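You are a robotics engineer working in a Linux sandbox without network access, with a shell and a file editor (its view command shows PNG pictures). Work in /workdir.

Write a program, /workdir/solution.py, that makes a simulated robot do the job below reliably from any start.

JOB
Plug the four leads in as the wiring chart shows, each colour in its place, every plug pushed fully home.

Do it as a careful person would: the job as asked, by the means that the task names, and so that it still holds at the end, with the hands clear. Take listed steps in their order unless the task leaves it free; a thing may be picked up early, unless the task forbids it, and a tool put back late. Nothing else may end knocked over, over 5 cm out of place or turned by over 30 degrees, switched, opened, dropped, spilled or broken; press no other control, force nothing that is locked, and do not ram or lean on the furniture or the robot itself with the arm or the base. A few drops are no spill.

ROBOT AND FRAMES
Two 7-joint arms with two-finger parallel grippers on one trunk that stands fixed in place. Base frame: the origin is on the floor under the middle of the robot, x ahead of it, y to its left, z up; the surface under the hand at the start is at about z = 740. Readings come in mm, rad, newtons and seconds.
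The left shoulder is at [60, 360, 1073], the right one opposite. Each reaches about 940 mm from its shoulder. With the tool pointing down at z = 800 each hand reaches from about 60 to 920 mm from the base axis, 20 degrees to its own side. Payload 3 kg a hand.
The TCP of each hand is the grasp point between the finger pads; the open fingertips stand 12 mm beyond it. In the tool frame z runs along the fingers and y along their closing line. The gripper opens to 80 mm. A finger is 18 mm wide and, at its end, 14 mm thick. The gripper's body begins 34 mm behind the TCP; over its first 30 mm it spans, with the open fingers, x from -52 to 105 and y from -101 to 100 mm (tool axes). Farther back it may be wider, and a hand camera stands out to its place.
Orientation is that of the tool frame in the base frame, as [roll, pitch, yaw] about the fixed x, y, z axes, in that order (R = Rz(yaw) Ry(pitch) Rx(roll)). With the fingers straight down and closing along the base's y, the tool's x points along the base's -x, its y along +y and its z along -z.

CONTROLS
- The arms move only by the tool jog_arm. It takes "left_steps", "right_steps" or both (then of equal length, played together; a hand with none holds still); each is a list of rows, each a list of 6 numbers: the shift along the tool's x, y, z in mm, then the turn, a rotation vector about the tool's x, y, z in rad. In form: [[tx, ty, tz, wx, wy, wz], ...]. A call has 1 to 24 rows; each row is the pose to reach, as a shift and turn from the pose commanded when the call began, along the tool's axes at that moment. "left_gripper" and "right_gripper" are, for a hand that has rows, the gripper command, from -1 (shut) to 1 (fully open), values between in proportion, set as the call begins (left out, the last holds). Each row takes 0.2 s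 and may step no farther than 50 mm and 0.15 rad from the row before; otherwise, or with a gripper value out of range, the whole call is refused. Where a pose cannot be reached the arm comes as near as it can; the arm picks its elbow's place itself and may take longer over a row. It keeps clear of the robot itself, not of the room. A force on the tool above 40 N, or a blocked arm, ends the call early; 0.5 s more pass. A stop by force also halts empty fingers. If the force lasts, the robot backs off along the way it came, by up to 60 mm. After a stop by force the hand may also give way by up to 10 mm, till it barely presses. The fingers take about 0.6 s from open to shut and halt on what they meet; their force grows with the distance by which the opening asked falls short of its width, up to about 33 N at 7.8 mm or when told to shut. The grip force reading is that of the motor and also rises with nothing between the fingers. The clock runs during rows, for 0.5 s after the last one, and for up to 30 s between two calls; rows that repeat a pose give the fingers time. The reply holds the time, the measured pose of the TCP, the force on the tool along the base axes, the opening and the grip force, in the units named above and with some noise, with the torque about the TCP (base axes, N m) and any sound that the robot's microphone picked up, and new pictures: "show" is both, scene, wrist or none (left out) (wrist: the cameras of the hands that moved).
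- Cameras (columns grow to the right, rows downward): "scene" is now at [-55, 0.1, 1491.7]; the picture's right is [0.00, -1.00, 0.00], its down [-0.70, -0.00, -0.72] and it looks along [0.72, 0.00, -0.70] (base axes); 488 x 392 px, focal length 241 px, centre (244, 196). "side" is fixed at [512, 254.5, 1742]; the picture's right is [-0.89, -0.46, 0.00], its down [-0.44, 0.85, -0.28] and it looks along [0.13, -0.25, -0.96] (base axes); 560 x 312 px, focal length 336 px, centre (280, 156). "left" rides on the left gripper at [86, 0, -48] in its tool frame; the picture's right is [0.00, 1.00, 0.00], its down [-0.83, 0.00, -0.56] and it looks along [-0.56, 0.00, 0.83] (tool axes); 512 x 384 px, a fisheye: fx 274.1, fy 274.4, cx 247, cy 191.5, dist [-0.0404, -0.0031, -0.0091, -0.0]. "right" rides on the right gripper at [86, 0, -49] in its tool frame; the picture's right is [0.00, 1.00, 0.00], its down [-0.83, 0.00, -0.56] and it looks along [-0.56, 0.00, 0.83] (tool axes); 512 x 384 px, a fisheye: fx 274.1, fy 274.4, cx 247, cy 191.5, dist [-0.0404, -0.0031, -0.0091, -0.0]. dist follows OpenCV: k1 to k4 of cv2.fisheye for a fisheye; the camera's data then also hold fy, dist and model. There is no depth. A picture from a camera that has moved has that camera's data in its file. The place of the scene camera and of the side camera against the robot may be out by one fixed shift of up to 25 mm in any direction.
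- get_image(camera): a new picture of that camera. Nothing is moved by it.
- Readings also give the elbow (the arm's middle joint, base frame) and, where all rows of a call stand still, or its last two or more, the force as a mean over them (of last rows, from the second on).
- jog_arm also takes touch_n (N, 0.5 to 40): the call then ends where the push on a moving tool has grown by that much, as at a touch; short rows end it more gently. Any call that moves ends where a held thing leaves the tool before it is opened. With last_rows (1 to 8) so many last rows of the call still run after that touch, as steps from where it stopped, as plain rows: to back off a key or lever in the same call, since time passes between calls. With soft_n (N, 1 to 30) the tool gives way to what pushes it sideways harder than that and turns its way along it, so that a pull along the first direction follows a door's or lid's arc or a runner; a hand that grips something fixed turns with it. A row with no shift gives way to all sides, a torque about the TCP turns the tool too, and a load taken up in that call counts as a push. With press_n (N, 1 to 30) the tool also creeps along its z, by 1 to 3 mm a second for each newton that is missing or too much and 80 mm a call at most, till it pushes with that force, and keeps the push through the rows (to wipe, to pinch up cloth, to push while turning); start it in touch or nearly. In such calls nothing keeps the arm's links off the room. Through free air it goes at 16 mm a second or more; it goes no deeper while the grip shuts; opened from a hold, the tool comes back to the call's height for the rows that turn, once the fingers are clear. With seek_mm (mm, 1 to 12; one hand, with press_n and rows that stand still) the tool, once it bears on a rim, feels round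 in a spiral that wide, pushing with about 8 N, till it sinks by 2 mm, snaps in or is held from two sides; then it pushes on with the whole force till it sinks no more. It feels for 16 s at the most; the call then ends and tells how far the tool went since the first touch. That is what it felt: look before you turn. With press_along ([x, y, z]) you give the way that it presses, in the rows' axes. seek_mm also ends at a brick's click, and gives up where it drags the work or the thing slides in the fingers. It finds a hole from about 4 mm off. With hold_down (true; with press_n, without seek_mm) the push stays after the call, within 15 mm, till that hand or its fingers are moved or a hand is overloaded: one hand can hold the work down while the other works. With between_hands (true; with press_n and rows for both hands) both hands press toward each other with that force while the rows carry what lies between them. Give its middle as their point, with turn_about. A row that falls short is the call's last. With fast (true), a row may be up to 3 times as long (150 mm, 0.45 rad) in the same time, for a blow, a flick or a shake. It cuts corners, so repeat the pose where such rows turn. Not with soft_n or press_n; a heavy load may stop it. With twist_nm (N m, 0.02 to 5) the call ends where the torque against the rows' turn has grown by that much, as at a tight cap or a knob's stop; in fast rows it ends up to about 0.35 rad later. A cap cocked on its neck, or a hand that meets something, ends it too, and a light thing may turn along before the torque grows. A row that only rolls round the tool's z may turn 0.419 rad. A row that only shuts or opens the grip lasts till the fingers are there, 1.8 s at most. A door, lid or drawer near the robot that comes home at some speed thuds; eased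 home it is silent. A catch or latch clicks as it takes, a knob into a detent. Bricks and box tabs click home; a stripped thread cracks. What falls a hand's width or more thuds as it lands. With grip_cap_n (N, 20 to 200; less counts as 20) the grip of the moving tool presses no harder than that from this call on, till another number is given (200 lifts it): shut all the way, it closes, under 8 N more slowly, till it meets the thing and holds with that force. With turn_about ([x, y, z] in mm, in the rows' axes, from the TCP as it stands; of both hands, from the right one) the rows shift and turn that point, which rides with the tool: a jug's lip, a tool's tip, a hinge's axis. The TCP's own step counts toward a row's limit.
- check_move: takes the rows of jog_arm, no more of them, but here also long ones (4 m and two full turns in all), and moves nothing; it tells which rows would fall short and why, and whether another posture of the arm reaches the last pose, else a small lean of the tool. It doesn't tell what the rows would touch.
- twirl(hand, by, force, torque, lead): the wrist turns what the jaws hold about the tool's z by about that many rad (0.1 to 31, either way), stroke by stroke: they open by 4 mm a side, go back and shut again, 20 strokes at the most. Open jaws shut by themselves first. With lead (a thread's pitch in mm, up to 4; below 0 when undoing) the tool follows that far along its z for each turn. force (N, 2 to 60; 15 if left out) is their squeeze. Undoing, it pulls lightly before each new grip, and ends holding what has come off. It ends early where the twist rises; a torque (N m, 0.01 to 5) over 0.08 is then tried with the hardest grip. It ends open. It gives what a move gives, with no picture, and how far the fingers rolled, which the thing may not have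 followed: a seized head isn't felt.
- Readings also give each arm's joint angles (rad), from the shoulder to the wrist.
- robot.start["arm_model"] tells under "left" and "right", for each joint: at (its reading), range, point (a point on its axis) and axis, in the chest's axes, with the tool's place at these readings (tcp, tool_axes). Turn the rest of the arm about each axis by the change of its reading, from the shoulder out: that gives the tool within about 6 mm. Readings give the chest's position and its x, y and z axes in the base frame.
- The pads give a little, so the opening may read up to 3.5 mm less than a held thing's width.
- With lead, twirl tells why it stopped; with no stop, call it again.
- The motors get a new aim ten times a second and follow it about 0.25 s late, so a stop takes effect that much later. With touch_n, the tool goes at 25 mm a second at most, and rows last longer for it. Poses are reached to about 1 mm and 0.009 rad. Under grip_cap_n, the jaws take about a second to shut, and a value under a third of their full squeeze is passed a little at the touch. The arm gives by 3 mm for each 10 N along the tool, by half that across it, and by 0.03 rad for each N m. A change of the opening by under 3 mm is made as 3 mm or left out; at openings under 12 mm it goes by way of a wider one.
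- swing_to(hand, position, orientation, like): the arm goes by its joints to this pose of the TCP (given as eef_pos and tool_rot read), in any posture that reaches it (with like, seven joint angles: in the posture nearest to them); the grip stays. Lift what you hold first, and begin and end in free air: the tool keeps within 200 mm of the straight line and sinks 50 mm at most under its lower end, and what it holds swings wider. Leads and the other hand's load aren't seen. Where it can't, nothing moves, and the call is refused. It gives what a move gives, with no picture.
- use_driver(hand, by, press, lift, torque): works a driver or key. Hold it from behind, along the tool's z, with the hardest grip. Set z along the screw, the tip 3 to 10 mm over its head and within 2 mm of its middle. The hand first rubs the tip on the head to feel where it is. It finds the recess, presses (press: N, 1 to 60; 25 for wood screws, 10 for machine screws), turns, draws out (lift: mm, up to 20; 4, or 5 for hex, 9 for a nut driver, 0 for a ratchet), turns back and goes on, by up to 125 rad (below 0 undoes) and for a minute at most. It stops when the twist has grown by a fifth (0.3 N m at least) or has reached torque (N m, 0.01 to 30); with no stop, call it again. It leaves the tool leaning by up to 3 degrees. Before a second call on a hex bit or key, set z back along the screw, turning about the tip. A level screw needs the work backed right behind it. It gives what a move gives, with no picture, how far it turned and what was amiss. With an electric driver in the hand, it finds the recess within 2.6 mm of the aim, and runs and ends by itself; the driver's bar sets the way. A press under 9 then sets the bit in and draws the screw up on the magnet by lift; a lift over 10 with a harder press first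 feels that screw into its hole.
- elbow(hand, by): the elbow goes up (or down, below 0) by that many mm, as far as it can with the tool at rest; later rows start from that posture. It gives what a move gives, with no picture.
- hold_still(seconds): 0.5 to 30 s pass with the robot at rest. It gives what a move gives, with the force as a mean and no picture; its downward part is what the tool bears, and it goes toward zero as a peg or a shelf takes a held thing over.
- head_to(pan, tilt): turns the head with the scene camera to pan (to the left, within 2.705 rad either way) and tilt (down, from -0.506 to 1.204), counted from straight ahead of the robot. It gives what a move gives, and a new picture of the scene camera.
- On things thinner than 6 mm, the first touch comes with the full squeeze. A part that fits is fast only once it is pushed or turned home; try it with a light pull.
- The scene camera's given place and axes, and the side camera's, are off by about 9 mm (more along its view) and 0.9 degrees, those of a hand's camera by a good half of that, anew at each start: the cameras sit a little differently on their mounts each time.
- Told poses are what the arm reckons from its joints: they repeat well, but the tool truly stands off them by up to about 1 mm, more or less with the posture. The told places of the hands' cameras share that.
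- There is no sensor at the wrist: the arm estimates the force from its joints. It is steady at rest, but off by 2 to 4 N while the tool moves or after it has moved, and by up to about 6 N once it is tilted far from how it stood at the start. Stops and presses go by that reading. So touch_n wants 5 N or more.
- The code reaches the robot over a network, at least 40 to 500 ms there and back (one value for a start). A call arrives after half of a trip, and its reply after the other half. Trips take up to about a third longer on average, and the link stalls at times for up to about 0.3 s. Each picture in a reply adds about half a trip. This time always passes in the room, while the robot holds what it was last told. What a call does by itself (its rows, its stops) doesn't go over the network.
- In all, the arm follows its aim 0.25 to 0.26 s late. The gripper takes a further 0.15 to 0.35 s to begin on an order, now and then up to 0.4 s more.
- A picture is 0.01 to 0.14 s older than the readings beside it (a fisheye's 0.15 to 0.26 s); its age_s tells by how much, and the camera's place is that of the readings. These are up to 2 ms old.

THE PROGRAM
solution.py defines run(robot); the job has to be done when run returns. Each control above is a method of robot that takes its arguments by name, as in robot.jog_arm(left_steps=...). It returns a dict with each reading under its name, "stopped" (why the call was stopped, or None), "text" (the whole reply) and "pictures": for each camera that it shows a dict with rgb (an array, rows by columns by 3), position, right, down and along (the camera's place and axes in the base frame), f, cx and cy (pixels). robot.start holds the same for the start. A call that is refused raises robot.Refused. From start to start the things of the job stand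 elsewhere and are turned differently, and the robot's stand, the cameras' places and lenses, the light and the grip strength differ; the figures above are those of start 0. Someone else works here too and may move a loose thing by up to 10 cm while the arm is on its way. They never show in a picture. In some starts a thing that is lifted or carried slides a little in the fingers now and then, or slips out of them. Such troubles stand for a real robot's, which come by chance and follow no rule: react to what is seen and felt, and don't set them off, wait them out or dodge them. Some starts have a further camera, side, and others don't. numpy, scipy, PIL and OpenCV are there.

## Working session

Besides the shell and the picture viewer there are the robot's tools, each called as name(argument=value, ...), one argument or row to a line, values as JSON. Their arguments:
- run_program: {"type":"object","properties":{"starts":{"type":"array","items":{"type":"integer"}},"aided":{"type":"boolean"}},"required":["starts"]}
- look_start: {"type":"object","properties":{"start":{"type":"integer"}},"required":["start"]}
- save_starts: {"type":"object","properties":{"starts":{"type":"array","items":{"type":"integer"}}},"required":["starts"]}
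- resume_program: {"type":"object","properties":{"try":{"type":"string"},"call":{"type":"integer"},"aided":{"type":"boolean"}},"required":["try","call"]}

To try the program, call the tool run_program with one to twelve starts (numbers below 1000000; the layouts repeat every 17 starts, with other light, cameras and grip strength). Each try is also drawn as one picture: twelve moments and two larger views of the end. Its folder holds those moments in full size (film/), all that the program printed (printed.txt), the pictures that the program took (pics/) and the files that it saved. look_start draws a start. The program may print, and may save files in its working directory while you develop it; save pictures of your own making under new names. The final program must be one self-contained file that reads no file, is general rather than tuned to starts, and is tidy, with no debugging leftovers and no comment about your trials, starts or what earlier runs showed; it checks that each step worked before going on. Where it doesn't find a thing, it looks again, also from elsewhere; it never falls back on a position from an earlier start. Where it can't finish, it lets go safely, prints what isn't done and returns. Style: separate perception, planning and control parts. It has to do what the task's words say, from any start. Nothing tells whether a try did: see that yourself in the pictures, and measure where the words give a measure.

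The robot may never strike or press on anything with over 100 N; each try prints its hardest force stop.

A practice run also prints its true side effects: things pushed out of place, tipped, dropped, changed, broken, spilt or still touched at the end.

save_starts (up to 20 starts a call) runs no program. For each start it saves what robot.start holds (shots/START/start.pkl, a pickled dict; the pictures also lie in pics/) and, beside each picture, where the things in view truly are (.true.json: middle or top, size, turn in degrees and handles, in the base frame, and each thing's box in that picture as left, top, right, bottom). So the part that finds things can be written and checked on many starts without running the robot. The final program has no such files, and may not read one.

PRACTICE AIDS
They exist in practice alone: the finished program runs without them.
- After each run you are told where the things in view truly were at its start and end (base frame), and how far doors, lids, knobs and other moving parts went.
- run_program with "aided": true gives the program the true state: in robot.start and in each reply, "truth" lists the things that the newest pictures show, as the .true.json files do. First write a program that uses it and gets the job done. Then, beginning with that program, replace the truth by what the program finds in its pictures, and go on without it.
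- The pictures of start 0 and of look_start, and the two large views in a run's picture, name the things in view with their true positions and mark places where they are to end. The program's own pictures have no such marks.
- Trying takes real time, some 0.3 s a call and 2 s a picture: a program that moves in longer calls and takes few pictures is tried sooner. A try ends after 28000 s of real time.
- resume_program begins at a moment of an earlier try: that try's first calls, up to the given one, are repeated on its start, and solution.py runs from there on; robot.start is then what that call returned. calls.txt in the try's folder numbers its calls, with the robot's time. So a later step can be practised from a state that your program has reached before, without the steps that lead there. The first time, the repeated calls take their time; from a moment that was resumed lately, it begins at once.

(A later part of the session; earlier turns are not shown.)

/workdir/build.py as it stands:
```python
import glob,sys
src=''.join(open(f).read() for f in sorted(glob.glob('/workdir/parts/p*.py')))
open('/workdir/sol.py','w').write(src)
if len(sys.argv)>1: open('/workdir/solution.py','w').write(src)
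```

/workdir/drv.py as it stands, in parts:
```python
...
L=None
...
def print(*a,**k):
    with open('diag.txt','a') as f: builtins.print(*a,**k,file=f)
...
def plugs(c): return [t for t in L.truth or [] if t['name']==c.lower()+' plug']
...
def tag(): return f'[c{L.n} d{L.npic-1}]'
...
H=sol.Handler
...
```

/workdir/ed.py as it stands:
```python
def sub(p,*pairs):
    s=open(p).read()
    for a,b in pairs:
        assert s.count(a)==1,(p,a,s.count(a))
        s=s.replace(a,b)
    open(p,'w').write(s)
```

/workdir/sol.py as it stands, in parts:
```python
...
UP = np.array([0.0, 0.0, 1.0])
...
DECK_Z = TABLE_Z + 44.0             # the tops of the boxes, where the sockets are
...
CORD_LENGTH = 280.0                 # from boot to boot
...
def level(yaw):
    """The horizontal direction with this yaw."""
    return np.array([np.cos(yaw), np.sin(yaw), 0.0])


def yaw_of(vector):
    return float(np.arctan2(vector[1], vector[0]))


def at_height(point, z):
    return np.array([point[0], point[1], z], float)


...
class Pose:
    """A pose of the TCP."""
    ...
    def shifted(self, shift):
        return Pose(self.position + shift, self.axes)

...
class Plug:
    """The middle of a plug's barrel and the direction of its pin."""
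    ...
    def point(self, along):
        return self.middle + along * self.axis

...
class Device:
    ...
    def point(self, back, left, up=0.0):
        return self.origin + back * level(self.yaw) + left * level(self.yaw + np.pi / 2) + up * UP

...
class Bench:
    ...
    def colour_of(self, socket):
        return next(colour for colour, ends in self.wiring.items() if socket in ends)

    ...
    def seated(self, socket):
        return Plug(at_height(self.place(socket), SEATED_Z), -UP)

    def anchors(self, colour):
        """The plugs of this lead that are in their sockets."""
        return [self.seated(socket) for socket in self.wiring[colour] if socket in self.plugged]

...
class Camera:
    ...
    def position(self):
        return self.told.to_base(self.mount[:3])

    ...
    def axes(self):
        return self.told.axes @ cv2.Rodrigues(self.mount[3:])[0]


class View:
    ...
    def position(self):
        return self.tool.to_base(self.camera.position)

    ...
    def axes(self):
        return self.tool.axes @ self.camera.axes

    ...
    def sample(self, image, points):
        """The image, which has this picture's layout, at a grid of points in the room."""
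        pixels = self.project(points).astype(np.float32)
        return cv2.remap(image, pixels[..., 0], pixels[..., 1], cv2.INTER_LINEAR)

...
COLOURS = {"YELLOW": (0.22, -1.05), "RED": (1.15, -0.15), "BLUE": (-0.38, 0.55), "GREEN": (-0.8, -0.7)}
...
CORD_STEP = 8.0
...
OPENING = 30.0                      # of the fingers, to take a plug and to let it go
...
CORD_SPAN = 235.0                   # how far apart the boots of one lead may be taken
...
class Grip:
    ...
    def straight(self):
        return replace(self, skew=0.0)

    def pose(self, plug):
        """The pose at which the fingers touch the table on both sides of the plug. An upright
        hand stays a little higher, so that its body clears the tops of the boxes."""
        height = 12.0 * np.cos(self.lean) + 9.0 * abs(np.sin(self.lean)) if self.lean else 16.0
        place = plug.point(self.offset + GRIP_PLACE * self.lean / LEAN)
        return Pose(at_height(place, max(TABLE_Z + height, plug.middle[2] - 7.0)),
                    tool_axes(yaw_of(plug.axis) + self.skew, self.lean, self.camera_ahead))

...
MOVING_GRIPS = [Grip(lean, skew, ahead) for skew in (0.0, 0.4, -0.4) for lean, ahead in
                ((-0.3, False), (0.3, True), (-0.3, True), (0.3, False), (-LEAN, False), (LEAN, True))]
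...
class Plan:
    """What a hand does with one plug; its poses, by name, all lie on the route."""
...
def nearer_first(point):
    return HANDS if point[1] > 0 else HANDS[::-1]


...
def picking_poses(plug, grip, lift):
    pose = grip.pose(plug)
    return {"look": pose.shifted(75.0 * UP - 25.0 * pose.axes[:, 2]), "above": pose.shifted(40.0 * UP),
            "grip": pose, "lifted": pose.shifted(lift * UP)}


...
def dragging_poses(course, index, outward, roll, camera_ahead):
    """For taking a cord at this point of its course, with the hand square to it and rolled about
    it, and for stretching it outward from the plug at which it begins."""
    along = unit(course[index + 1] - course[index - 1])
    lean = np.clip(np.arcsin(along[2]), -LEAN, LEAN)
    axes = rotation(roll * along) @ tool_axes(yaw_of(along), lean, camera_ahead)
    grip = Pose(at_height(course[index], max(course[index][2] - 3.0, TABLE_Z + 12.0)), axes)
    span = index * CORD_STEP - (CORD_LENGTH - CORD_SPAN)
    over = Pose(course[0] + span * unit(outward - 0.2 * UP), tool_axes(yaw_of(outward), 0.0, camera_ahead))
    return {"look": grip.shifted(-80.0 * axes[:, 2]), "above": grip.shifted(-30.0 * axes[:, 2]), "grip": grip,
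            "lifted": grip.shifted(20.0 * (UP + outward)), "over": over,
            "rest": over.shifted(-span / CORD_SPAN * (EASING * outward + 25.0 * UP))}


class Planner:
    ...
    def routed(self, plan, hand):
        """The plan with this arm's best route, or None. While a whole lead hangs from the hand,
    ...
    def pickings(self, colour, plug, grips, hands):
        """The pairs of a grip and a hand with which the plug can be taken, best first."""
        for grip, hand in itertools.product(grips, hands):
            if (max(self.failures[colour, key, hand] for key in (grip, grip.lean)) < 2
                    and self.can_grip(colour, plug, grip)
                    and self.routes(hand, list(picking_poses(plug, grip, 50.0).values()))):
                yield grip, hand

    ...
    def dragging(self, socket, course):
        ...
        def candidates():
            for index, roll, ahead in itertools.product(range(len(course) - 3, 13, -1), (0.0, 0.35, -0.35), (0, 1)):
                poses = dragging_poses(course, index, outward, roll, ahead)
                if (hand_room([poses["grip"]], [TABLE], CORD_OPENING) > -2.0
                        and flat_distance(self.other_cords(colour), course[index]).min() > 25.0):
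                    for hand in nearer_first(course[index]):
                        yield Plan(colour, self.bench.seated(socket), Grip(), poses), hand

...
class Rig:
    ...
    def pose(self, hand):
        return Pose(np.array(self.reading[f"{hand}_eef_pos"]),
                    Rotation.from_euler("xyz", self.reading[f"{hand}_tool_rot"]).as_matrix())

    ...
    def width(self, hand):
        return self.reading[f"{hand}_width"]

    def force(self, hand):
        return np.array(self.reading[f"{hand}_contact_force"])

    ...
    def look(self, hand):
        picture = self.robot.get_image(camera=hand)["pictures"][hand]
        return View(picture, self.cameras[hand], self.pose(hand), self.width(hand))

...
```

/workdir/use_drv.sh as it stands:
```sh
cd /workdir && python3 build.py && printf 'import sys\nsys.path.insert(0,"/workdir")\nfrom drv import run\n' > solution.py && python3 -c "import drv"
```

```bash
cd /workdir && python3 - <<'E'
from ed import sub
sub('parts/p4_plan.py',
 ("    span = index * CORD_STEP - (CORD_LENGTH - CORD_SPAN)\n","    span = 0.85 * index * CORD_STEP\n"),
 ("(0.0, 0.35, -0.35), (0, 1)):","(0.0, 0.35, -0.35), (1, 0)):"))
E
cat > drvn.py <<'E'
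"""practice driver: lays second plugs at or on the boxes, to try the recovery"""
import drv, sol, pickle, random, numpy as np
from sol import *
from drv import print, tag, near
def run(robot):
    R=random.Random(int(robot.start['pictures']['left']['rgb'].sum()))
    todo=R.sample(sorted(COLOURS),2); print('bad for',todo)
    P=sol.Planner; H=sol.Handler
    class BP(P):
        def next_step(s,colour,daring):
            b=s.bench
            if colour in todo and b.anchors(colour) and b.loose[colour]:
                plug=b.loose[colour][0]; s.daring=0.
                grips=list(itertools.islice(s.pickings(colour,plug,MOVING_GRIPS,nearer_first(plug.middle)),5))
                a=b.anchors(colour)[0].middle; off=R.choice((-9,-9,-13,14,25))
                for _ in range(30 if grips else 0):
                    side=R.choice((-1,1)); y=a[1]+side*R.uniform(50,140)
                    dev=min(b.devices.values(),key=lambda d:abs(d.origin[1]-y))
                    p=dev.point(-30+off,y-dev.origin[1],13.)
                    laid=Plug(p,level(dev.yaw+side*(np.pi/2-R.uniform(-.15,.5))))
                    for grip,hand in grips:
                        rest=grip.straight().pose(laid); rest=Pose(at_height(rest.position,DECK_Z+19),rest.axes)
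                        plan=s.routed(Plan(colour,plug,grip,picking_poses(plug,grip,75.)|{'over':rest.shifted(25*UP),'rest':rest}),hand)
                        if plan and plan.route.cost<8:
                            todo.remove(colour); print(tag(),'BAD',colour,'off',off,'rel',(p-a)[:2].round(),'dir %.0f'%np.degrees(yaw_of(laid.axis))); return plan
            return P.next_step(s,colour,daring)
        def dragging(s,socket,course):
            p=P.dragging(s,socket,course); c=s.bench.colour_of(socket); a=s.bench.seated(socket).middle
            T=[t for t in drv.plugs(c) if np.linalg.norm(np.array(t['centre'])-a)>25]
            print(tag(),'TRACE',c,len(course),'end',np.round(course[-1]) if len(course) else None,'truth',[(t['centre'],t['yaw'],t['tilt']) for t in T],'anchor',a.round())
            if p: print('   DRAG',p.hand,'cost %.1f'%p.route.cost,'grip',p.poses['grip'].position.round(),'z',p.poses['grip'].axes[:,2].round(2),'over',p.poses['over'].position.round())
            pickle.dump((s.bench,socket,course),open(f'trace{drv.L.npic-1}.pkl','wb'))
            return p
    class BH(H):
        def let_go(s,opening=OPENING):
            if opening!=OPENING: print('   width',s.rig.width(s.hand),'force',s.rig.force(s.hand)); s.rig.look(s.hand)
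            H.let_go(s,opening)
            if opening!=OPENING:
                s.rig.look(s.hand); a=s.plan.plug.middle
                print('   after',tag(),[((np.array(t['centre'])-a).round(),t['yaw'],t['tilt']) for t in drv.plugs(s.colour) if np.linalg.norm(np.array(t['centre'])-a)>25])
    sol.Planner=BP; sol.Handler=BH
    try: drv.run(robot)
    finally: sol.Planner=P; sol.Handler=H
E
bash use_drv.sh && sed -i 's/from drv import/from drvn import/' solution.py && python3 -c "import drvn" && cat solution.py
```

```text
import sys
sys.path.insert(0,"/workdir")
from drvn import run
```

run_program(
  starts=[4,0,2,5,7,9,11,13,15,16],
  aided=true,
)

```text
start 4: the program ran to its end; ended at 958 s after 556 calls; force stops 1, the hardest at 40 N; side effects: none; picture: runs/034_start4/film.png
truly, at the start (base frame, mm): yellow lead middle [451.0, 165.0, 743.0]; yellow plug middle [563.0, 157.0, 747.0], turned -126.0 degrees; yellow plug middle [493.0, 60.0, 747.0], turned -126.0 degrees; red lead middle [440.0, -388.0, 743.0]; red plug middle [505.0, -296.0, 747.0], turned -68.0 degrees; red plug middle [551.0, -407.0, 747.0], turned -68.0 degrees; blue lead middle [476.0, 362.0, 743.0]; blue plug middle [589.0, 358.0, 747.0], turned -124.0 degrees; blue plug middle [522.0, 258.0, 747.0], turned -124.0 degrees; green lead middle [411.0, -131.0, 743.0]; green plug middle [504.0, -65.0, 747.0], turned -87.0 degrees; green plug middle [511.0, -185.0, 747.0], turned -87.0 degrees; second strobe middle [745.0, -171.0, 799.0], turned -86.0 degrees; first strobe middle [745.0, 16.0, 799.0], turned -96.0 degrees; third strobe middle [778.0, -348.0, 799.0], turned -89.0 degrees; foot switch middle [732.0, 358.0, 768.0], turned -92.0 degrees
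truly, at the end (base frame, mm): yellow lead middle [727.0, 324.0, 883.0]; yellow plug middle [722.0, 261.0, 792.0], turned 120.0 degrees; yellow plug middle [690.0, 365.0, 792.0], turned 36.0 degrees; red lead middle [715.0, 153.0, 832.0]; red plug middle [725.0, 181.0, 792.0], turned 113.0 degrees; red plug middle [708.0, 60.0, 792.0], turned 61.0 degrees; blue lead middle [689.0, -47.0, 831.0]; blue plug middle [698.0, -19.0, 792.0], turned 121.0 degrees; blue plug middle [700.0, -134.0, 792.0], turned 73.0 degrees; green lead middle [709.0, -231.0, 832.0]; green plug middle [706.0, -214.0, 792.0], turned 130.0 degrees; green plug middle [735.0, -308.0, 792.0], turned 52.0 degrees
All leads are plugged in as the chart shows.
DONE 8 t 957.4 calls 555 pics 95

start 0: the program ran to its end; ended at 846 s after 537 calls; force stops 0; side effects: none; picture: runs/034_start0/film.png
truly, at the start (base frame, mm): yellow lead middle [558.0, 45.0, 743.0]; yellow plug middle [658.0, 97.0, 747.0], turned -94.0 degrees; yellow plug middle [649.0, -23.0, 747.0], turned -94.0 degrees; red lead middle [585.0, -362.0, 743.0]; red plug middle [672.0, -290.0, 747.0], turned -82.0 degrees; red plug middle [688.0, -409.0, 747.0], turned -82.0 degrees; blue lead middle [593.0, 311.0, 743.0]; blue plug middle [706.0, 320.0, 747.0], turned -117.0 degrees; blue plug middle [651.0, 214.0, 747.0], turned -117.0 degrees; green lead middle [552.0, -101.0, 743.0]; green plug middle [662.0, -76.0, 747.0], turned -109.0 degrees; green plug middle [623.0, -189.0, 747.0], turned -109.0 degrees; second strobe middle [859.0, -212.0, 799.0], turned -86.0 degrees; first strobe middle [841.0, -26.0, 799.0], turned -101.0 degrees; strobe controller middle [864.0, 167.0, 762.0],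 turned -98.0 degrees; third strobe middle [861.0, -399.0, 799.0], turned -98.0 degrees
truly, at the end (base frame, mm): yellow lead middle [858.0, 241.0, 878.0]; yellow plug middle [812.0, 191.0, 792.0], turned 103.0 degrees; yellow plug middle [869.0, 324.0, 792.0], turned 57.0 degrees; red lead middle [814.0, 47.0, 885.0]; red plug middle [808.0, 22.0, 792.0], turned 110.0 degrees; red plug middle [817.0, 111.0, 792.0], turned 89.0 degrees; blue lead middle [802.0, -125.0, 887.0]; blue plug middle [814.0, -175.0, 792.0], turned 145.0 degrees; blue plug middle [792.0, -57.0, 792.0], turned 58.0 degrees; green lead middle [818.0, -271.0, 833.0]; green plug middle [820.0, -255.0, 792.0], turned 121.0 degrees; green plug middle [825.0, -354.0, 792.0], turned 54.0 degrees
No plug can be taken where it lies.
All leads are plugged in as the chart shows.
DONE 8 t 845.5 calls 536 pics 98

start 2: the program ran to its end; ended at 765 s after 450 calls; force stops 0; side effects: none; picture: runs/034_start2/film.png
truly, at the start (base frame, mm): yellow lead middle [534.0, 0.0, 743.0]; yellow plug middle [617.0, 76.0, 747.0], turned -79.0 degrees; yellow plug middle [639.0, -42.0, 747.0], turned -79.0 degrees; red lead middle [538.0, -414.0, 743.0]; red plug middle [621.0, -338.0, 747.0], turned -79.0 degrees; red plug middle [643.0, -456.0, 747.0], turned -79.0 degrees; blue lead middle [505.0, 251.0, 743.0]; blue plug middle [613.0, 284.0, 747.0], turned -105.0 degrees; blue plug middle [582.0, 168.0, 747.0], turned -105.0 degrees; green lead middle [475.0, -182.0, 743.0]; green plug middle [515.0, -76.0, 747.0], turned -53.0 degrees; green plug middle [588.0, -172.0, 747.0], turned -53.0 degrees; second strobe middle [802.0, -215.0, 799.0], turned -90.0 degrees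; strobe controller middle [788.0, 168.0, 762.0], turned -88.0 degrees; third strobe middle [816.0, -409.0, 799.0], turned -122.0 degrees; first strobe middle [814.0, -33.0, 799.0], turned -101.0 degrees
truly, at the end (base frame, mm): yellow lead middle [774.0, 243.0, 887.0]; yellow plug middle [744.0, 206.0, 792.0], turned 131.0 degrees; yellow plug middle [795.0, 304.0, 792.0], turned 57.0 degrees; red lead middle [755.0, 98.0, 828.0]; red plug middle [747.0, 126.0, 792.0], turned 129.0 degrees; red plug middle [779.0, 14.0, 792.0], turned 47.0 degrees; blue lead middle [751.0, -91.0, 826.0]; blue plug middle [764.0, -64.0, 792.0], turned 121.0 degrees; blue plug middle [760.0, -175.0, 792.0], turned 65.0 degrees; green lead middle [772.0, -276.0, 831.0]; green plug middle [760.0, -255.0, 792.0], turned 127.0 degrees; green plug middle [802.0, -352.0, 792.0], turned 30.0 degrees
All leads are plugged in as the chart shows.
DONE 8 t 764.7 calls 449 pics 85

start 5: the program ran to its end; ended at 919 s after 590 calls; force stops 0; side effects: none; picture: runs/034_start5/film.png
truly, at the start (base frame, mm): yellow lead middle [445.0, 171.0, 743.0]; yellow plug middle [531.0, 245.0, 747.0], turned -81.0 degrees; yellow plug middle [549.0, 126.0, 747.0], turned -81.0 degrees; red lead middle [526.0, -301.0, 743.0]; red plug middle [623.0, -243.0, 747.0], turned -91.0 degrees; red plug middle [620.0, -363.0, 747.0], turned -91.0 degrees; blue lead middle [479.0, 380.0, 743.0]; blue plug middle [575.0, 439.0, 747.0], turned -91.0 degrees; blue plug middle [574.0, 319.0, 747.0], turned -91.0 degrees; green lead middle [508.0, -14.0, 743.0]; green plug middle [621.0, -28.0, 747.0], turned -129.0 degrees; green plug middle [545.0, -121.0, 747.0], turned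 -129.0 degrees; second strobe middle [778.0, -96.0, 799.0], turned -91.0 degrees; third strobe middle [752.0, -283.0, 799.0], turned -91.0 degrees; first strobe middle [751.0, 72.0, 799.0], turned -89.0 degrees; strobe controller middle [744.0, 272.0, 762.0], turned -85.0 degrees
truly, at the end (base frame, mm): yellow lead middle [747.0, 333.0, 858.0]; yellow plug middle [699.0, 308.0, 792.0], turned 102.0 degrees; yellow plug middle [737.0, 421.0, 792.0], turned 49.0 degrees; red lead middle [702.0, 194.0, 827.0]; red plug middle [705.0, 228.0, 792.0], turned 123.0 degrees; red plug middle [708.0, 112.0, 792.0], turned 54.0 degrees; blue lead middle [723.0, -20.0, 889.0]; blue plug middle [737.0, -55.0, 792.0], turned 145.0 degrees; blue plug middle [708.0, 32.0, 792.0], turned 58.0 degrees; green lead middle [718.0, -206.0, 883.0]; green plug middle [711.0, -242.0, 792.0], turned 106.0 degrees; green plug middle [735.0, -135.0, 792.0], turned 58.0 degrees
Setback: the RED plug lies otherwise than was thought
No plug can be taken where it lies.
All leads are plugged in as the chart shows.
DONE 8 t 918.9 calls 589 pics 118

start 7: the program ran to its end; ended at 756 s after 437 calls; force stops 0; side effects: none; picture: runs/034_start7/film.png
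truly, at the start (base frame, mm): yellow lead middle [491.0, 87.0, 743.0]; yellow plug middle [602.0, 107.0, 747.0], turned -111.0 degrees; yellow plug middle [558.0, -5.0, 747.0], turned -111.0 degrees; red lead middle [403.0, -285.0, 743.0]; red plug middle [515.0, -265.0, 747.0], turned -112.0 degrees; red plug middle [470.0, -377.0, 747.0], turned -112.0 degrees; blue lead middle [545.0, 422.0, 743.0]; blue plug middle [655.0, 449.0, 747.0], turned -108.0 degrees; blue plug middle [617.0, 335.0, 747.0], turned -108.0 degrees; green lead middle [514.0, -176.0, 743.0]; green plug middle [610.0, -116.0, 747.0], turned -90.0 degrees; green plug middle [611.0, -236.0, 747.0], turned -90.0 degrees; strobe controller middle [746.0, 205.0, 762.0], turned -99.0 degrees; foot switch middle [789.0, 349.0, 768.0], turned -92.0 degrees; first strobe middle [748.0, 22.0, 799.0], turned -86.0 degrees; second strobe middle [765.0, -168.0, 799.0], turned -93.0 degrees
truly, at the end (base frame, mm): yellow lead middle [756.0, 278.0, 870.0]; yellow plug middle [711.0, 251.0, 792.0], turned 123.0 degrees; yellow plug middle [747.0, 351.0, 792.0], turned 59.0 degrees; red lead middle [696.0, 144.0, 828.0]; red plug middle [698.0, 172.0, 792.0], turned 127.0 degrees; red plug middle [703.0, 59.0, 792.0], turned 54.0 degrees; blue lead middle [719.0, -82.0, 888.0]; blue plug middle [725.0, -126.0, 792.0], turned 161.0 degrees; blue plug middle [709.0, -21.0, 792.0], turned 63.0 degrees; green lead middle [726.0, -224.0, 830.0]; green plug middle [721.0, -206.0, 792.0], turned 132.0 degrees; green plug middle [751.0, -301.0, 792.0], turned 49.0 degrees
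All leads are plugged in as the chart shows.
DONE 8 t 755.6 calls 436 pics 81

start 9: the program ran to its end; ended at 756 s after 417 calls; force stops 2, the hardest at 40 N; side effects: none; picture: runs/034_start9/film.png
truly, at the start (base frame, mm): yellow lead middle [513.0, 220.0, 743.0]; yellow plug middle [621.0, 254.0, 747.0], turned -105.0 degrees; yellow plug middle [591.0, 137.0, 747.0], turned -105.0 degrees; red lead middle [501.0, -242.0, 743.0]; red plug middle [574.0, -156.0, 747.0], turned -73.0 degrees; red plug middle [610.0, -270.0, 747.0], turned -73.0 degrees; blue lead middle [549.0, 495.0, 743.0]; blue plug middle [662.0, 502.0, 747.0], turned -119.0 degrees; blue plug middle [605.0, 397.0, 747.0], turned -119.0 degrees; green lead middle [440.0, 2.0, 743.0]; green plug middle [537.0, 61.0, 747.0], turned -91.0 degrees; green plug middle [535.0, -59.0, 747.0], turned -91.0 degrees; strobe controller middle [756.0, 319.0, 762.0], turned -86.0 degrees; first strobe middle [745.0, 123.0, 799.0], turned -92.0 degrees; foot switch middle [796.0, 462.0, 768.0], turned -93.0 degrees; second strobe middle [780.0, -54.0, 799.0], turned -88.0 degrees
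truly, at the end (base frame, mm): yellow lead middle [738.0, 401.0, 887.0]; yellow plug middle [711.0, 356.0, 792.0], turned 133.0 degrees; yellow plug middle [753.0, 465.0, 792.0], turned 62.0 degrees; red lead middle [721.0, 235.0, 883.0]; red plug middle [703.0, 165.0, 792.0], turned 103.0 degrees; red plug middle [717.0, 276.0, 792.0], turned 75.0 degrees; blue lead middle [752.0, 41.0, 873.0]; blue plug middle [736.0, -16.0, 792.0], turned 143.0 degrees; blue plug middle [701.0, 85.0, 792.0], turned 56.0 degrees; green lead middle [738.0, -153.0, 889.0]; green plug middle [732.0, -195.0, 792.0], turned 142.0 degrees; green plug middle [739.0, -96.0, 792.0], turned 56.0 degrees
All leads are plugged in as the chart shows.
DONE 8 t 755.7 calls 416 pics 81

start 11: the program ran to its end; ended at 997 s after 560 calls; force stops 0; side effects: none; picture: runs/034_start11/film.png
truly, at the start (base frame, mm): yellow lead middle [558.0, 213.0, 743.0]; yellow plug middle [665.0, 250.0, 747.0], turned -103.0 degrees; yellow plug middle [638.0, 133.0, 747.0], turned -103.0 degrees; red lead middle [612.0, -306.0, 743.0]; red plug middle [671.0, -210.0, 747.0], turned -64.0 degrees; red plug middle [724.0, -318.0, 747.0], turned -64.0 degrees; blue lead middle [644.0, 478.0, 743.0]; blue plug middle [731.0, 550.0, 747.0], turned -83.0 degrees; blue plug middle [746.0, 431.0, 747.0], turned -83.0 degrees; green lead middle [603.0, -26.0, 743.0]; green plug middle [714.0, -3.0, 747.0], turned -110.0 degrees; green plug middle [672.0, -116.0, 747.0], turned -110.0 degrees
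truly, at the end (base frame, mm): yellow lead middle [830.0, 386.0, 874.0]; yellow plug middle [808.0, 350.0, 792.0], turned 125.0 degrees; yellow plug middle [842.0, 464.0, 792.0], turned 58.0 degrees; red lead middle [825.0, 236.0, 867.0]; red plug middle [791.0, 165.0, 792.0], turned 104.0 degrees; red plug middle [799.0, 270.0, 792.0], turned 42.0 degrees; blue lead middle [782.0, 24.0, 880.0]; blue plug middle [808.0, -9.0, 792.0], turned 80.0 degrees; blue plug middle [789.0, 85.0, 792.0], turned 57.0 degrees; green lead middle [803.0, -118.0, 827.0]; green plug middle [801.0, -88.0, 792.0], turned 130.0 degrees; green plug middle [828.0, -202.0, 792.0], turned 58.0 degrees
No plug can be taken where it lies.
Setback: the BLUE plug is not where it was
All leads are plugged in as the chart shows.
DONE 8 t 996.9 calls 559 pics 121

start 13: the program ran to its end; ended at 1068 s after 502 calls; force stops 0; side effects: none; picture: runs/034_start13/film.png
truly, at the start (base frame, mm): yellow lead middle [482.0, 270.0, 743.0]; yellow plug middle [595.0, 265.0, 747.0], turned -125.0 degrees; yellow plug middle [526.0, 166.0, 747.0], turned -125.0 degrees; red lead middle [468.0, -173.0, 743.0]; red plug middle [572.0, -130.0, 747.0], turned -99.0 degrees; red plug middle [553.0, -248.0, 747.0], turned -99.0 degrees; blue lead middle [469.0, 419.0, 743.0]; blue plug middle [576.0, 455.0, 747.0], turned -103.0 degrees; blue plug middle [548.0, 339.0, 747.0], turned -103.0 degrees; green lead middle [447.0, -25.0, 743.0]; green plug middle [501.0, 75.0, 747.0], turned -60.0 degrees; green plug middle [560.0, -30.0, 747.0], turned -60.0 degrees; second strobe middle [742.0, -65.0, 799.0], turned -91.0 degrees; third strobe middle [786.0, -240.0, 799.0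], turned -86.0 degrees; first strobe middle [758.0, 115.0, 799.0], turned -101.0 degrees; strobe controller middle [743.0, 318.0, 762.0], turned -91.0 degrees
truly, at the end (base frame, mm): yellow lead middle [703.0, 392.0, 887.0]; yellow plug middle [728.0, 450.0, 792.0], turned 59.0 degrees; yellow plug middle [701.0, 358.0, 792.0], turned -91.0 degrees; red lead middle [733.0, 232.0, 881.0]; red plug middle [724.0, 163.0, 792.0], turned 90.0 degrees; red plug middle [701.0, 278.0, 792.0], turned 121.0 degrees; blue lead middle [701.0, 61.0, 828.0]; blue plug middle [709.0, 84.0, 792.0], turned 121.0 degrees; blue plug middle [699.0, -24.0, 792.0], turned 47.0 degrees; green lead middle [706.0, -123.0, 838.0]; green plug middle [699.0, -104.0, 792.0], turned 121.0 degrees; green plug middle [741.0, -203.0, 792.0], turned 65.0 degrees
All leads are plugged in as the chart shows.
DONE 8 t 1067.1 calls 501 pics 95

start 15: the program ran to its end; ended at 861 s after 537 calls; force stops 1, the hardest at 40 N; side effects: none; picture: runs/034_start15/film.png
truly, at the start (base frame, mm): yellow lead middle [527.0, 1.0, 743.0]; yellow plug middle [626.0, 54.0, 747.0], turned -94.0 degrees; yellow plug middle [618.0, -66.0, 747.0], turned -94.0 degrees; red lead middle [448.0, -357.0, 743.0]; red plug middle [520.0, -270.0, 747.0], turned -72.0 degrees; red plug middle [557.0, -384.0, 747.0], turned -72.0 degrees; blue lead middle [532.0, 255.0, 743.0]; blue plug middle [602.0, 344.0, 747.0], turned -71.0 degrees; blue plug middle [642.0, 231.0, 747.0], turned -70.0 degrees; green lead middle [551.0, -160.0, 743.0]; green plug middle [655.0, -115.0, 747.0], turned -99.0 degrees; green plug middle [637.0, -234.0, 747.0], turned -99.0 degrees; foot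 switch middle [814.0, 317.0, 768.0], turned -82.0 degrees; strobe controller middle [812.0, 172.0, 762.0], turned -89.0 degrees; second strobe middle [798.0, -219.0, 799.0], turned -93.0 degrees; first strobe middle [798.0, -30.0, 799.0], turned -96.0 degrees
truly, at the end (base frame, mm): yellow lead middle [775.0, 252.0, 889.0]; yellow plug middle [769.0, 212.0, 792.0], turned 127.0 degrees; yellow plug middle [771.0, 312.0, 792.0], turned 58.0 degrees; red lead middle [805.0, 83.0, 850.0]; red plug middle [759.0, 14.0, 792.0], turned 100.0 degrees; red plug middle [770.0, 132.0, 792.0], turned 38.0 degrees; blue lead middle [753.0, -129.0, 888.0]; blue plug middle [757.0, -177.0, 792.0], turned 155.0 degrees; blue plug middle [751.0, -65.0, 792.0], turned 55.0 degrees; green lead middle [759.0, -285.0, 832.0]; green plug middle [754.0, -257.0, 792.0], turned 125.0 degrees; green plug middle [786.0, -371.0, 792.0], turned 55.0 degrees
Setback: the RED plug is not where it was
Setback: the RED plug is not where it was
All leads are plugged in as the chart shows.
DONE 8 t 860.8 calls 536 pics 101

start 16: the program ran to its end; ended at 1382 s after 738 calls; force stops 1, the hardest at 53 N; side effects: strobe pedal tipped; picture: runs/034_start16/film.png
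truly, at the start (base frame, mm): yellow lead middle [543.0, 189.0, 745.0]; yellow plug middle [651.0, 210.0, 747.0], turned -111.0 degrees; yellow plug middle [614.0, 101.0, 747.0], turned -110.0 degrees; red lead middle [560.0, -155.0, 743.0]; red plug middle [672.0, -138.0, 747.0], turned -113.0 degrees; red plug middle [624.0, -248.0, 747.0], turned -113.0 degrees; blue lead middle [629.0, 551.0, 743.0]; blue plug middle [741.0, 564.0, 747.0], turned -115.0 degrees; blue plug middle [690.0, 456.0, 747.0], turned -115.0 degrees; green lead middle [500.0, 112.0, 743.0]; green plug middle [605.0, 155.0, 747.0], turned -99.0 degrees; green plug middle [585.0, 38.0, 747.0], turned -99.0 degrees; second strobe middle [823.0, -62.0, 799.0], turned -87.0 degrees; strobe controller middle [800.0, 318.0, 762.0], turned -90.0 degrees; third strobe middle [852.0, -257.0, 799.0], turned -105.0 degrees; foot switch middle [830.0, 466.0, 768.0], turned -87.0 degrees
truly, at the end (base frame, mm): yellow lead middle [675.0, 359.0, 792.0]; yellow plug middle [758.0, 358.0, 792.0], turned -85.0 degrees; yellow plug middle [637.0, 388.0, 778.0], turned 81.0 degrees; red lead middle [762.0, 210.0, 888.0]; red plug middle [753.0, 159.0, 792.0], turned 129.0 degrees; red plug middle [758.0, 278.0, 792.0], turned 61.0 degrees; blue lead middle [806.0, 33.0, 874.0]; blue plug middle [778.0, -25.0, 792.0], turned 144.0 degrees; blue plug middle [769.0, 80.0, 792.0], turned 68.0 degrees; green lead middle [809.0, -163.0, 888.0]; green plug middle [821.0, -207.0, 792.0], turned 153.0 degrees; green plug middle [782.0, -105.0, 792.0], turned 77.0 degrees; foot switch middle [667.0, 426.0, 777.0], turned 168.0 degrees; strobe controller middle [800.0, 318.0, 762.0], turned -90.0 degrees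; first strobe middle [802.0, 128.0, 799.0], turned -79.0 degrees
No plug can be taken where it lies.
Setback: the YELLOW plug is not where it was
Setback: the YELLOW plug is not where it was
Setback: the YELLOW plug is not where it was
Setback: the left hand fell short of its goal
Setback: stopped in row 1 (left hand): the force on the tool passed its limit at 53 N (the readings are from after the stop); the commanded pose is now the measured one
Setback: the YELLOW plug is not where it was
No plug can be taken where it lies.
Setback: the YELLOW plug is not where it was
Setback: the YELLOW plug is not where it was
Setback: the fingers missed the YELLOW plug
Setback: the YELLOW plug is not where it was
Setback: the YELLOW plug is not where it was
STOP the YELLOW plug is not where it was
DONE 7 t 1380.5 calls 737 pics 178
```

```bash
cd /workdir && python3 build.py x; for s in 4 0 2 5 7 9 11 13 15; do echo "== $s"; grep -vE "sight|push|  end|heights|wiring|enter" runs/034_start$s/diag.txt | awk '/BAD|TRACE|DRAG|width|after|Setback|No plug|move/ {print; k=($0~/BAD/)?4:($0~/move/)?3:($0~/after/)?3:0; next} k>0 {print; k--}' | grep -vE "^\[.*\('(STROBE|CONTROL|PEDAL)" | sed 's/err along.*tilt/tilt/; s/skew //; s/array//; s/daring/d/' | cut -c1-190; done
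```

```text
== 4
[c77 d19] GREEN lean -0.30 0.00 ('move', False, ([-183.,   -4.])) right cost 0.2 yaw 0.02 d 0.0 t 129.6
   aim [c87 d21] tilt 90 rel [-117.    5.] dir -129
   aim [c107 d24] tilt 90 rel [-165.    2.] dir -144
[c128 d28] BLUE lean -0.30 0.00 ('move', False, ([561., -46.])) left cost 0.7 yaw -3.14 d 0.0 t 206.6
   aim [c140 d30] tilt 90
   aim [c171 d32] tilt 90
[c238 d44] RED lean 0.30 0.00 ('move', True, ([576.,  90.])) right cost 2.1 yaw 0.00 d 0.0 t 405.9
   aim [c252 d46] tilt 90
   aim [c284 d49] tilt 90
[c318 d55] BAD RED off 14 rel [-54. 133.] dir 97
[c318 d55] RED lean -0.30 0.00 ('move', True, ([-54., 135.])) left cost 0.4 yaw -1.46 d 0.0 t 569.9
   aim [c331 d57] tilt 82 rel [-119.   12.] dir -132
[c352 d60] RED lean 0.00 0.40 ('move', True, ([-203.,   -1.])) left cost 0.6 yaw -3.14 d 0.0 t 628.9
   aim [c360 d62] tilt 81 rel [-88. 139.] dir 159
   aim [c380 d65] tilt 86 rel [-137.   21.] dir -172
[c446 d77] BAD BLUE off -9 rel [-23. 138.] dir 80
[c446 d77] BLUE lean -0.30 0.00 ('move', True, ([-23., 140.])) left cost 0.6 yaw -1.75 d 0.0 t 773.4
   aim [c461 d80] tilt 88 rel [-105.   41.] dir -137
[c477 d81] BLUE lean -0.30 0.00 ('move', False, ([-191.,  -44.])) left cost 0.2 yaw 0.23 d 0.0 t 827.7
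   aim [c488 d83] tilt 90 rel [-83. 117.] dir 160
   aim [c513 d86] tilt 90 rel [-150.  -26.] dir -170
== 0
[c74 d19] BAD YELLOW off 14 rel [ -58. -107.] dir -78
[c74 d19] YELLOW lean -0.30 0.00 ('move', False, ([ -57., -108.])) left cost 0.5 yaw 1.78 d 0.0 t 128.2
   aim [c84 d21] tilt 81 rel [-142.  -40.] dir 139
[c100 d22] YELLOW lean -0.30 0.00 ('move', False, ([-189.,   63.])) left cost 0.3 yaw -0.81 d 0.0 t 168.9
   aim [c108 d24] tilt 86 rel [-106.  -63.] dir -161
   aim [c131 d27] tilt 90 rel [-147.   43.] dir 150
[c153 d31] RED lean -0.30 0.00 ('move', False, ([674.,  47.])) right cost 0.5 yaw -3.14 d 0.0 t 248.7
   aim [c164 d33] tilt 90
   aim [c195 d36] tilt 90
[c225 d42] BAD RED off -9 rel [-22. 105.] dir 77
[c225 d42] RED lean -0.79 0.00 ('move', False, ([-21., 109.])) left cost 0.7 yaw -1.80 d 0.0 t 363.7
   aim [c234 d44] tilt 90 rel [-69. -22.] dir 146
   aim [c262 d47] tilt 90
[c370 d67] BLUE lean -0.30 0.00 ('move', False, ([-198.,   20.])) right cost 0.1 yaw -1.08 d 0.0 t 586.5
   aim [c386 d70] tilt 90 rel [-102.   -8.] dir 136
   aim [c406 d73] tilt 90 rel [-147.   14.] dir 129
No plug can be taken where it lies.
[c439 d80] TRACE RED 36 end [776. 184. 750.] truth [([779.0, 223.0, 748.0], -2.0, 88)] anchor [816. 132. 803.]
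   DRAG left cost 0.2 grip [809.  79. 803.] z [ 0.71  0.   -0.71] over [713. 159. 809.]
   width 3.2 force [-0.3  1.  -0.4]
   after [c454 d82] [(([-17., 140., -56.]), -40.0, 90)]
[c459 d84] RED lean 0.00 0.40 ('move', True, ([-207.,  -21.])) left cost 0.7 yaw -3.14 d 0.0 t 724.5
   aim [c470 d86] tilt 90 rel [-16. 141.] dir 52
   aim [c493 d89] tilt 90 rel [-185.   -8.] dir 160
== 2
[c151 d33] BLUE lean -0.30 0.00 ('move', False, ([-184.,  -77.])) left cost 0.1 yaw -0.58 d 0.0 t 266.2
   aim [c164 d36] tilt 89 rel [-101.  141.] dir 168
   aim [c192 d39] tilt 90 rel [-155.  -60.] dir -137
[c255 d51] BAD YELLOW off -9 rel [-47.  61.] dir 90
[c255 d51] YELLOW lean -0.30 0.00 ('move', False, ([-47.,  63.])) left cost 0.2 yaw -1.57 d 0.0 t 446.4
   aim [c264 d53] tilt 90 rel [-121.   22.] dir 140
[c278 d54] YELLOW lean -0.79 0.00 ('move', False, ([-182.,   76.])) left cost 0.2 yaw -0.89 d 0.0 t 483.9
   aim [c286 d56] tilt 89 rel [-49.  55.] dir 83
   aim [c308 d59] tilt 89 rel [-133.   47.] dir 118
[c375 d71] RED lean -0.30 0.00 ('move', False, ([-193.,  -50.])) left cost 0.1 yaw 0.75 d 0.0 t 639.7
   aim [c388 d73] tilt 90 rel [-119.   32.] dir -136
   aim [c408 d76] tilt 89 rel [-147.  -31.] dir -126
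== 5
[c75 d19] BAD GREEN off -9 rel [-63. -54.] dir -92
[c75 d19] GREEN lean 0.30 0.00 ('move', True, ([-63., -52.])) right cost 0.2 yaw -1.60 d 0.0 t 119.3
   aim [c87 d21] tilt 82 rel [-138.  -33.] dir 142
[c144 d35] BLUE lean -0.30 0.00 ('move', False, ([584., -10.])) left cost 0.7 yaw -3.14 d 0.0 t 240.0
   aim [c152 d37] tilt 90
   aim [c179 d39] tilt 90
[c208 d45] YELLOW lean -0.30 0.00 ('move', False, ([-190.,   29.])) left cost 0.1 yaw -0.15 d 0.0 t 334.2
   aim [c219 d47] tilt 74 rel [-140.  -57.] dir 155
   aim [c240 d50] tilt 89 rel [-136.   -4.] dir 137
[c308 d62] BAD RED off -9 rel [-46.  88.] dir 66
[c308 d62] RED lean 0.30 0.00 ('move', True, ([-46.,  87.])) left cost 0.5 yaw 1.15 d 0.0 t 485.8
   aim [c315 d64] tilt 88 rel [-123.   34.] dir -140
[c337 d69] RED lean 0.00 0.40 ('move', False, ([-188.,  -45.])) left cost 0.8 yaw -3.14 d 0.0 t 526.3
[c347 d72] Setback: the RED plug lies otherwise than was thought
[c388 d80] BLUE lean -0.30 0.00 ('move', False, ([-193.,  -28.])) left cost 0.2 yaw 0.64 d 0.0 t 607.0
   aim [c398 d82] tilt 90 rel [-94. -25.] dir 141
   aim [c424 d85] tilt 88 rel [-138.  -59.] dir 162
No plug can be taken where it lies.
[c460 d93] TRACE RED 36 end [648. 296. 802.] truth [([648.0, 340.0, 758.0], 7.0, 64)] anchor [704. 229. 803.]
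   DRAG left cost 0.4 grip [706. 321. 832.] z [ 0.08 -0.74 -0.67] over [571. 229. 803.]
   width 3.1 force [-0.2  1.1  0.1]
   after [c475 d95] [(([-153.,  -33.,  -56.]), 71.0, 90)]
[c484 d98] TRACE GREEN 36 end [704. -88. 782.] truth [([680.0, -63.0, 761.0], 53.0, 60)] anchor [ 734. -135.  803.]
   DRAG left cost 0.2 grip [ 706. -187.  808.] z [ 0.52 -0.4  -0.75] over [ 594. -135.  802.]
   width 3.1 force [-0.5 -0.8  0.2]
   after [c502 d100] [(([-174.,   48.,  -56.]), 69.0, 90)]
   aim [c514 d103] tilt 90 rel [-143.  -37.] dir 160
== 7
[c236 d47] BAD YELLOW off -9 rel [-73. -84.] dir -72
[c236 d47] YELLOW lean -0.30 0.00 ('move', False, ([-72., -85.])) left cost 0.4 yaw 1.89 d 0.0 t 410.5
   aim [c247 d49] tilt 81 rel [-150.  -26.] dir 144
   aim [c269 d52] tilt 89 rel [-120.    3.] dir 171
[c333 d64] BAD RED off -13 rel [-30.  87.] dir 73
[c333 d64] RED lean -0.30 0.00 ('move', True, ([-29.,  89.])) left cost 0.4 yaw -1.87 d 0.0 t 573.8
   aim [c346 d66] tilt 90 rel [-109.   58.] dir -150
[c364 d67] RED lean -0.30 0.00 ('move', False, ([-188.,  -42.])) left cost 0.7 yaw 0.22 d 0.0 t 631.9
   aim [c374 d69] tilt 90 rel [-73. 108.] dir 116
   aim [c395 d72] tilt 90 rel [-126.  -16.] dir 176
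== 9
[c226 d47] YELLOW lean -0.30 0.00 ('move', False, ([-195.,   33.])) left cost 0.1 yaw -0.17 d 0.0 t 405.7
   aim [c234 d49] tilt 76 rel [-138.  -47.] dir 153
   aim [c254 d52] tilt 82 rel [-119.   31.] dir 118
[c321 d64] BAD RED off -9 rel [-26. 122.] dir 73
[c321 d64] RED lean 0.30 0.00 ('move', True, ([-27., 121.])) left cost 0.3 yaw 1.28 d 0.0 t 584.9
   aim [c334 d66] tilt 81 rel [-115.   46.] dir -149
[c348 d67] RED lean -0.30 0.00 ('move', False, ([-198.,   -7.])) left cost 0.2 yaw 0.04 d 0.0 t 635.6
   aim [c358 d69] tilt 85 rel [-74.  81.] dir 155
   aim [c379 d72] tilt 90 rel [-141.    1.] dir -161
== 11
[c75 d19] GREEN lean -0.30 0.00 ('move', False, ([-205.,   -2.])) right cost 0.3 yaw -0.96 d 0.0 t 135.0
   aim [c85 d21] tilt 90 rel [-113.   31.] dir -138
   aim [c107 d24] tilt 90 rel [-164.   14.] dir -158
[c172 d36] BAD BLUE off -9 rel [-35. 140.] dir 88
[c172 d36] BLUE lean -0.30 0.00 ('move', True, ([-35., 141.])) left cost 0.2 yaw -1.61 d 0.0 t 305.0
   aim [c179 d38] tilt 90 rel [-104.  -32.] dir 143
   aim [c213 d44] tilt 90
[c247 d50] BAD RED off 25 rel [-2. 62.] dir 92
[c247 d50] RED lean -0.30 0.00 ('move', True, ([-3., 63.])) left cost 0.3 yaw -1.54 d 0.0 t 464.1
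   aim [c255 d52] tilt 84 rel [-78.  49.] dir -170
   aim [c316 d68] tilt 90
No plug can be taken where it lies.
[c398 d88] TRACE RED 36 end [889. 267. 762.] truth [([771.0, 246.0, 791.0], 71.0, 90)] anchor [791. 164. 803.]
   DRAG left cost 0.6 grip [872. 244. 816.] z [ 0.56 -0.43 -0.71] over [631. 164. 798.]
   width 3.0 force [-0.5  1.1  0.6]
   after [c415 d90] [(([-149.,  -31.,  -56.]), 106.0, 90)]
[c425 d93] TRACE BLUE 36 end [753. 165. 748.] truth [([756.0, 206.0, 748.0], 0.0, 87)] anchor [789.  84. 803.]
   DRAG left cost 0.3 grip [760.  40. 796.] z [ 0.55 -0.5  -0.67] over [682.  84. 809.]
   width 2.9 force [2.3 2.  1.8]
   after [c441 d95] [(([-53., 123., -55.]), -37.0, 85)]
   aim [c452 d98] tilt 90 rel [-139.  -29.] dir -164
[c490 d107] Setback: the BLUE plug is not where it was
[c490 d107] BLUE lean 0.00 0.40 ('move', True, ([-197.,  -20.])) left cost 0.5 yaw -3.14 d 0.0 t 875.8
   aim [c498 d109] tilt 90 rel [-60. 141.] dir 65
   aim [c520 d112] tilt 90 rel [-210.   -6.] dir 160
== 13
[c37 d12] BLUE lean -0.30 0.00 ('move', False, ([546.,  31.])) left cost 0.8 yaw -2.74 d 0.0 t 75.6
   aim [c44 d14] tilt 90
   aim [c75 d17] tilt 90
[c107 d23] BAD BLUE off -9 rel [-13. 140.] dir 78
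[c107 d23] BLUE lean -0.30 0.00 ('move', True, ([-13., 141.])) left cost 0.4 yaw -1.79 d 0.0 t 235.0
   aim [c119 d25] tilt 84 rel [-103.   78.] dir -152
[c140 d28] BLUE lean 0.00 0.40 ('move', False, ([-193.,  -46.])) left cost 0.2 yaw -3.14 d 0.0 t 300.4
   aim [c151 d31] tilt 85 rel [-62. 148.] dir 147
   aim [c172 d34] tilt 88 rel [-145.  -18.] dir -145
[c239 d46] GREEN lean -0.30 0.00 ('move', False, ([-191.,   41.])) right cost 0.2 yaw -0.21 d 0.0 t 513.8
   aim [c249 d48] tilt 90 rel [-123.   41.] dir -140
   aim [c270 d51] tilt 90 rel [-161.   46.] dir -162
[c433 d81] YELLOW lean -0.30 0.00 ('move', False, ([-196.,   21.])) left cost 0.2 yaw -0.11 d 0.0 t 941.6
   aim [c442 d83] tilt 90 rel [-87.  43.] dir 125
   aim [c462 d86] tilt 92 rel [-174.   26.] dir 137
== 15
[c93 d19] GREEN lean -0.30 0.00 ('move', False, ([-181.,   53.])) right cost 0.2 yaw -0.28 d 0.0 t 140.9
   aim [c103 d21] tilt 90 rel [-114.   23.] dir -137
   aim [c125 d24] tilt 90 rel [-167.   52.] dir -162
[c189 d36] BAD BLUE off -9 rel [-26. 131.] dir 86
[c189 d36] BLUE lean -0.30 0.00 ('move', True, ([-26., 133.])) left cost 0.2 yaw -1.64 d 0.0 t 286.4
   aim [c198 d39] tilt 90 rel [-115.  -48.] dir 144
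   aim [c226 d42] tilt 90 rel [-118.  -49.] dir 144
[c287 d54] YELLOW lean -0.30 0.00 ('move', False, ([-194.,  -32.])) left cost 0.2 yaw 0.16 d 0.0 t 440.0
   aim [c297 d56] tilt 90 rel [-121.  -16.] dir 136
   aim [c318 d59] tilt 89 rel [-158.  -38.] dir 158
[c389 d71] BAD RED off 25 rel [ 1. 57.] dir 88
[c389 d71] RED lean -0.30 -0.40 ('move', True, ([ 1., 58.])) left cost 0.3 yaw -1.60 d 0.0 t 614.5
   aim [c402 d73] tilt 90 rel [-70.  40.] dir -154
[c417 d74] RED lean 0.00 0.00 ('move', False, ([-221.,   44.])) left cost 0.1 yaw 3.14 d 0.0 t 663.5
[c431 d79] Setback: the RED plug is not where it was
[c436 d80] RED lean 0.00 0.00 ('move', False, ([-221.,   44.])) left cost 0.1 yaw 3.14 d 0.0 t 695.4
[c450 d85] Setback: the RED plug is not where it was
[c455 d86] RED lean 0.00 0.00 ('move', False, ([-221.,   44.])) right cost 0.2 yaw 3.14 d 0.0 t 725.5
   aim [c471 d89] tilt 59 rel [-63.  82.] dir 144
   aim [c492 d92] tilt 82 rel [-177.   20.] dir 165
```

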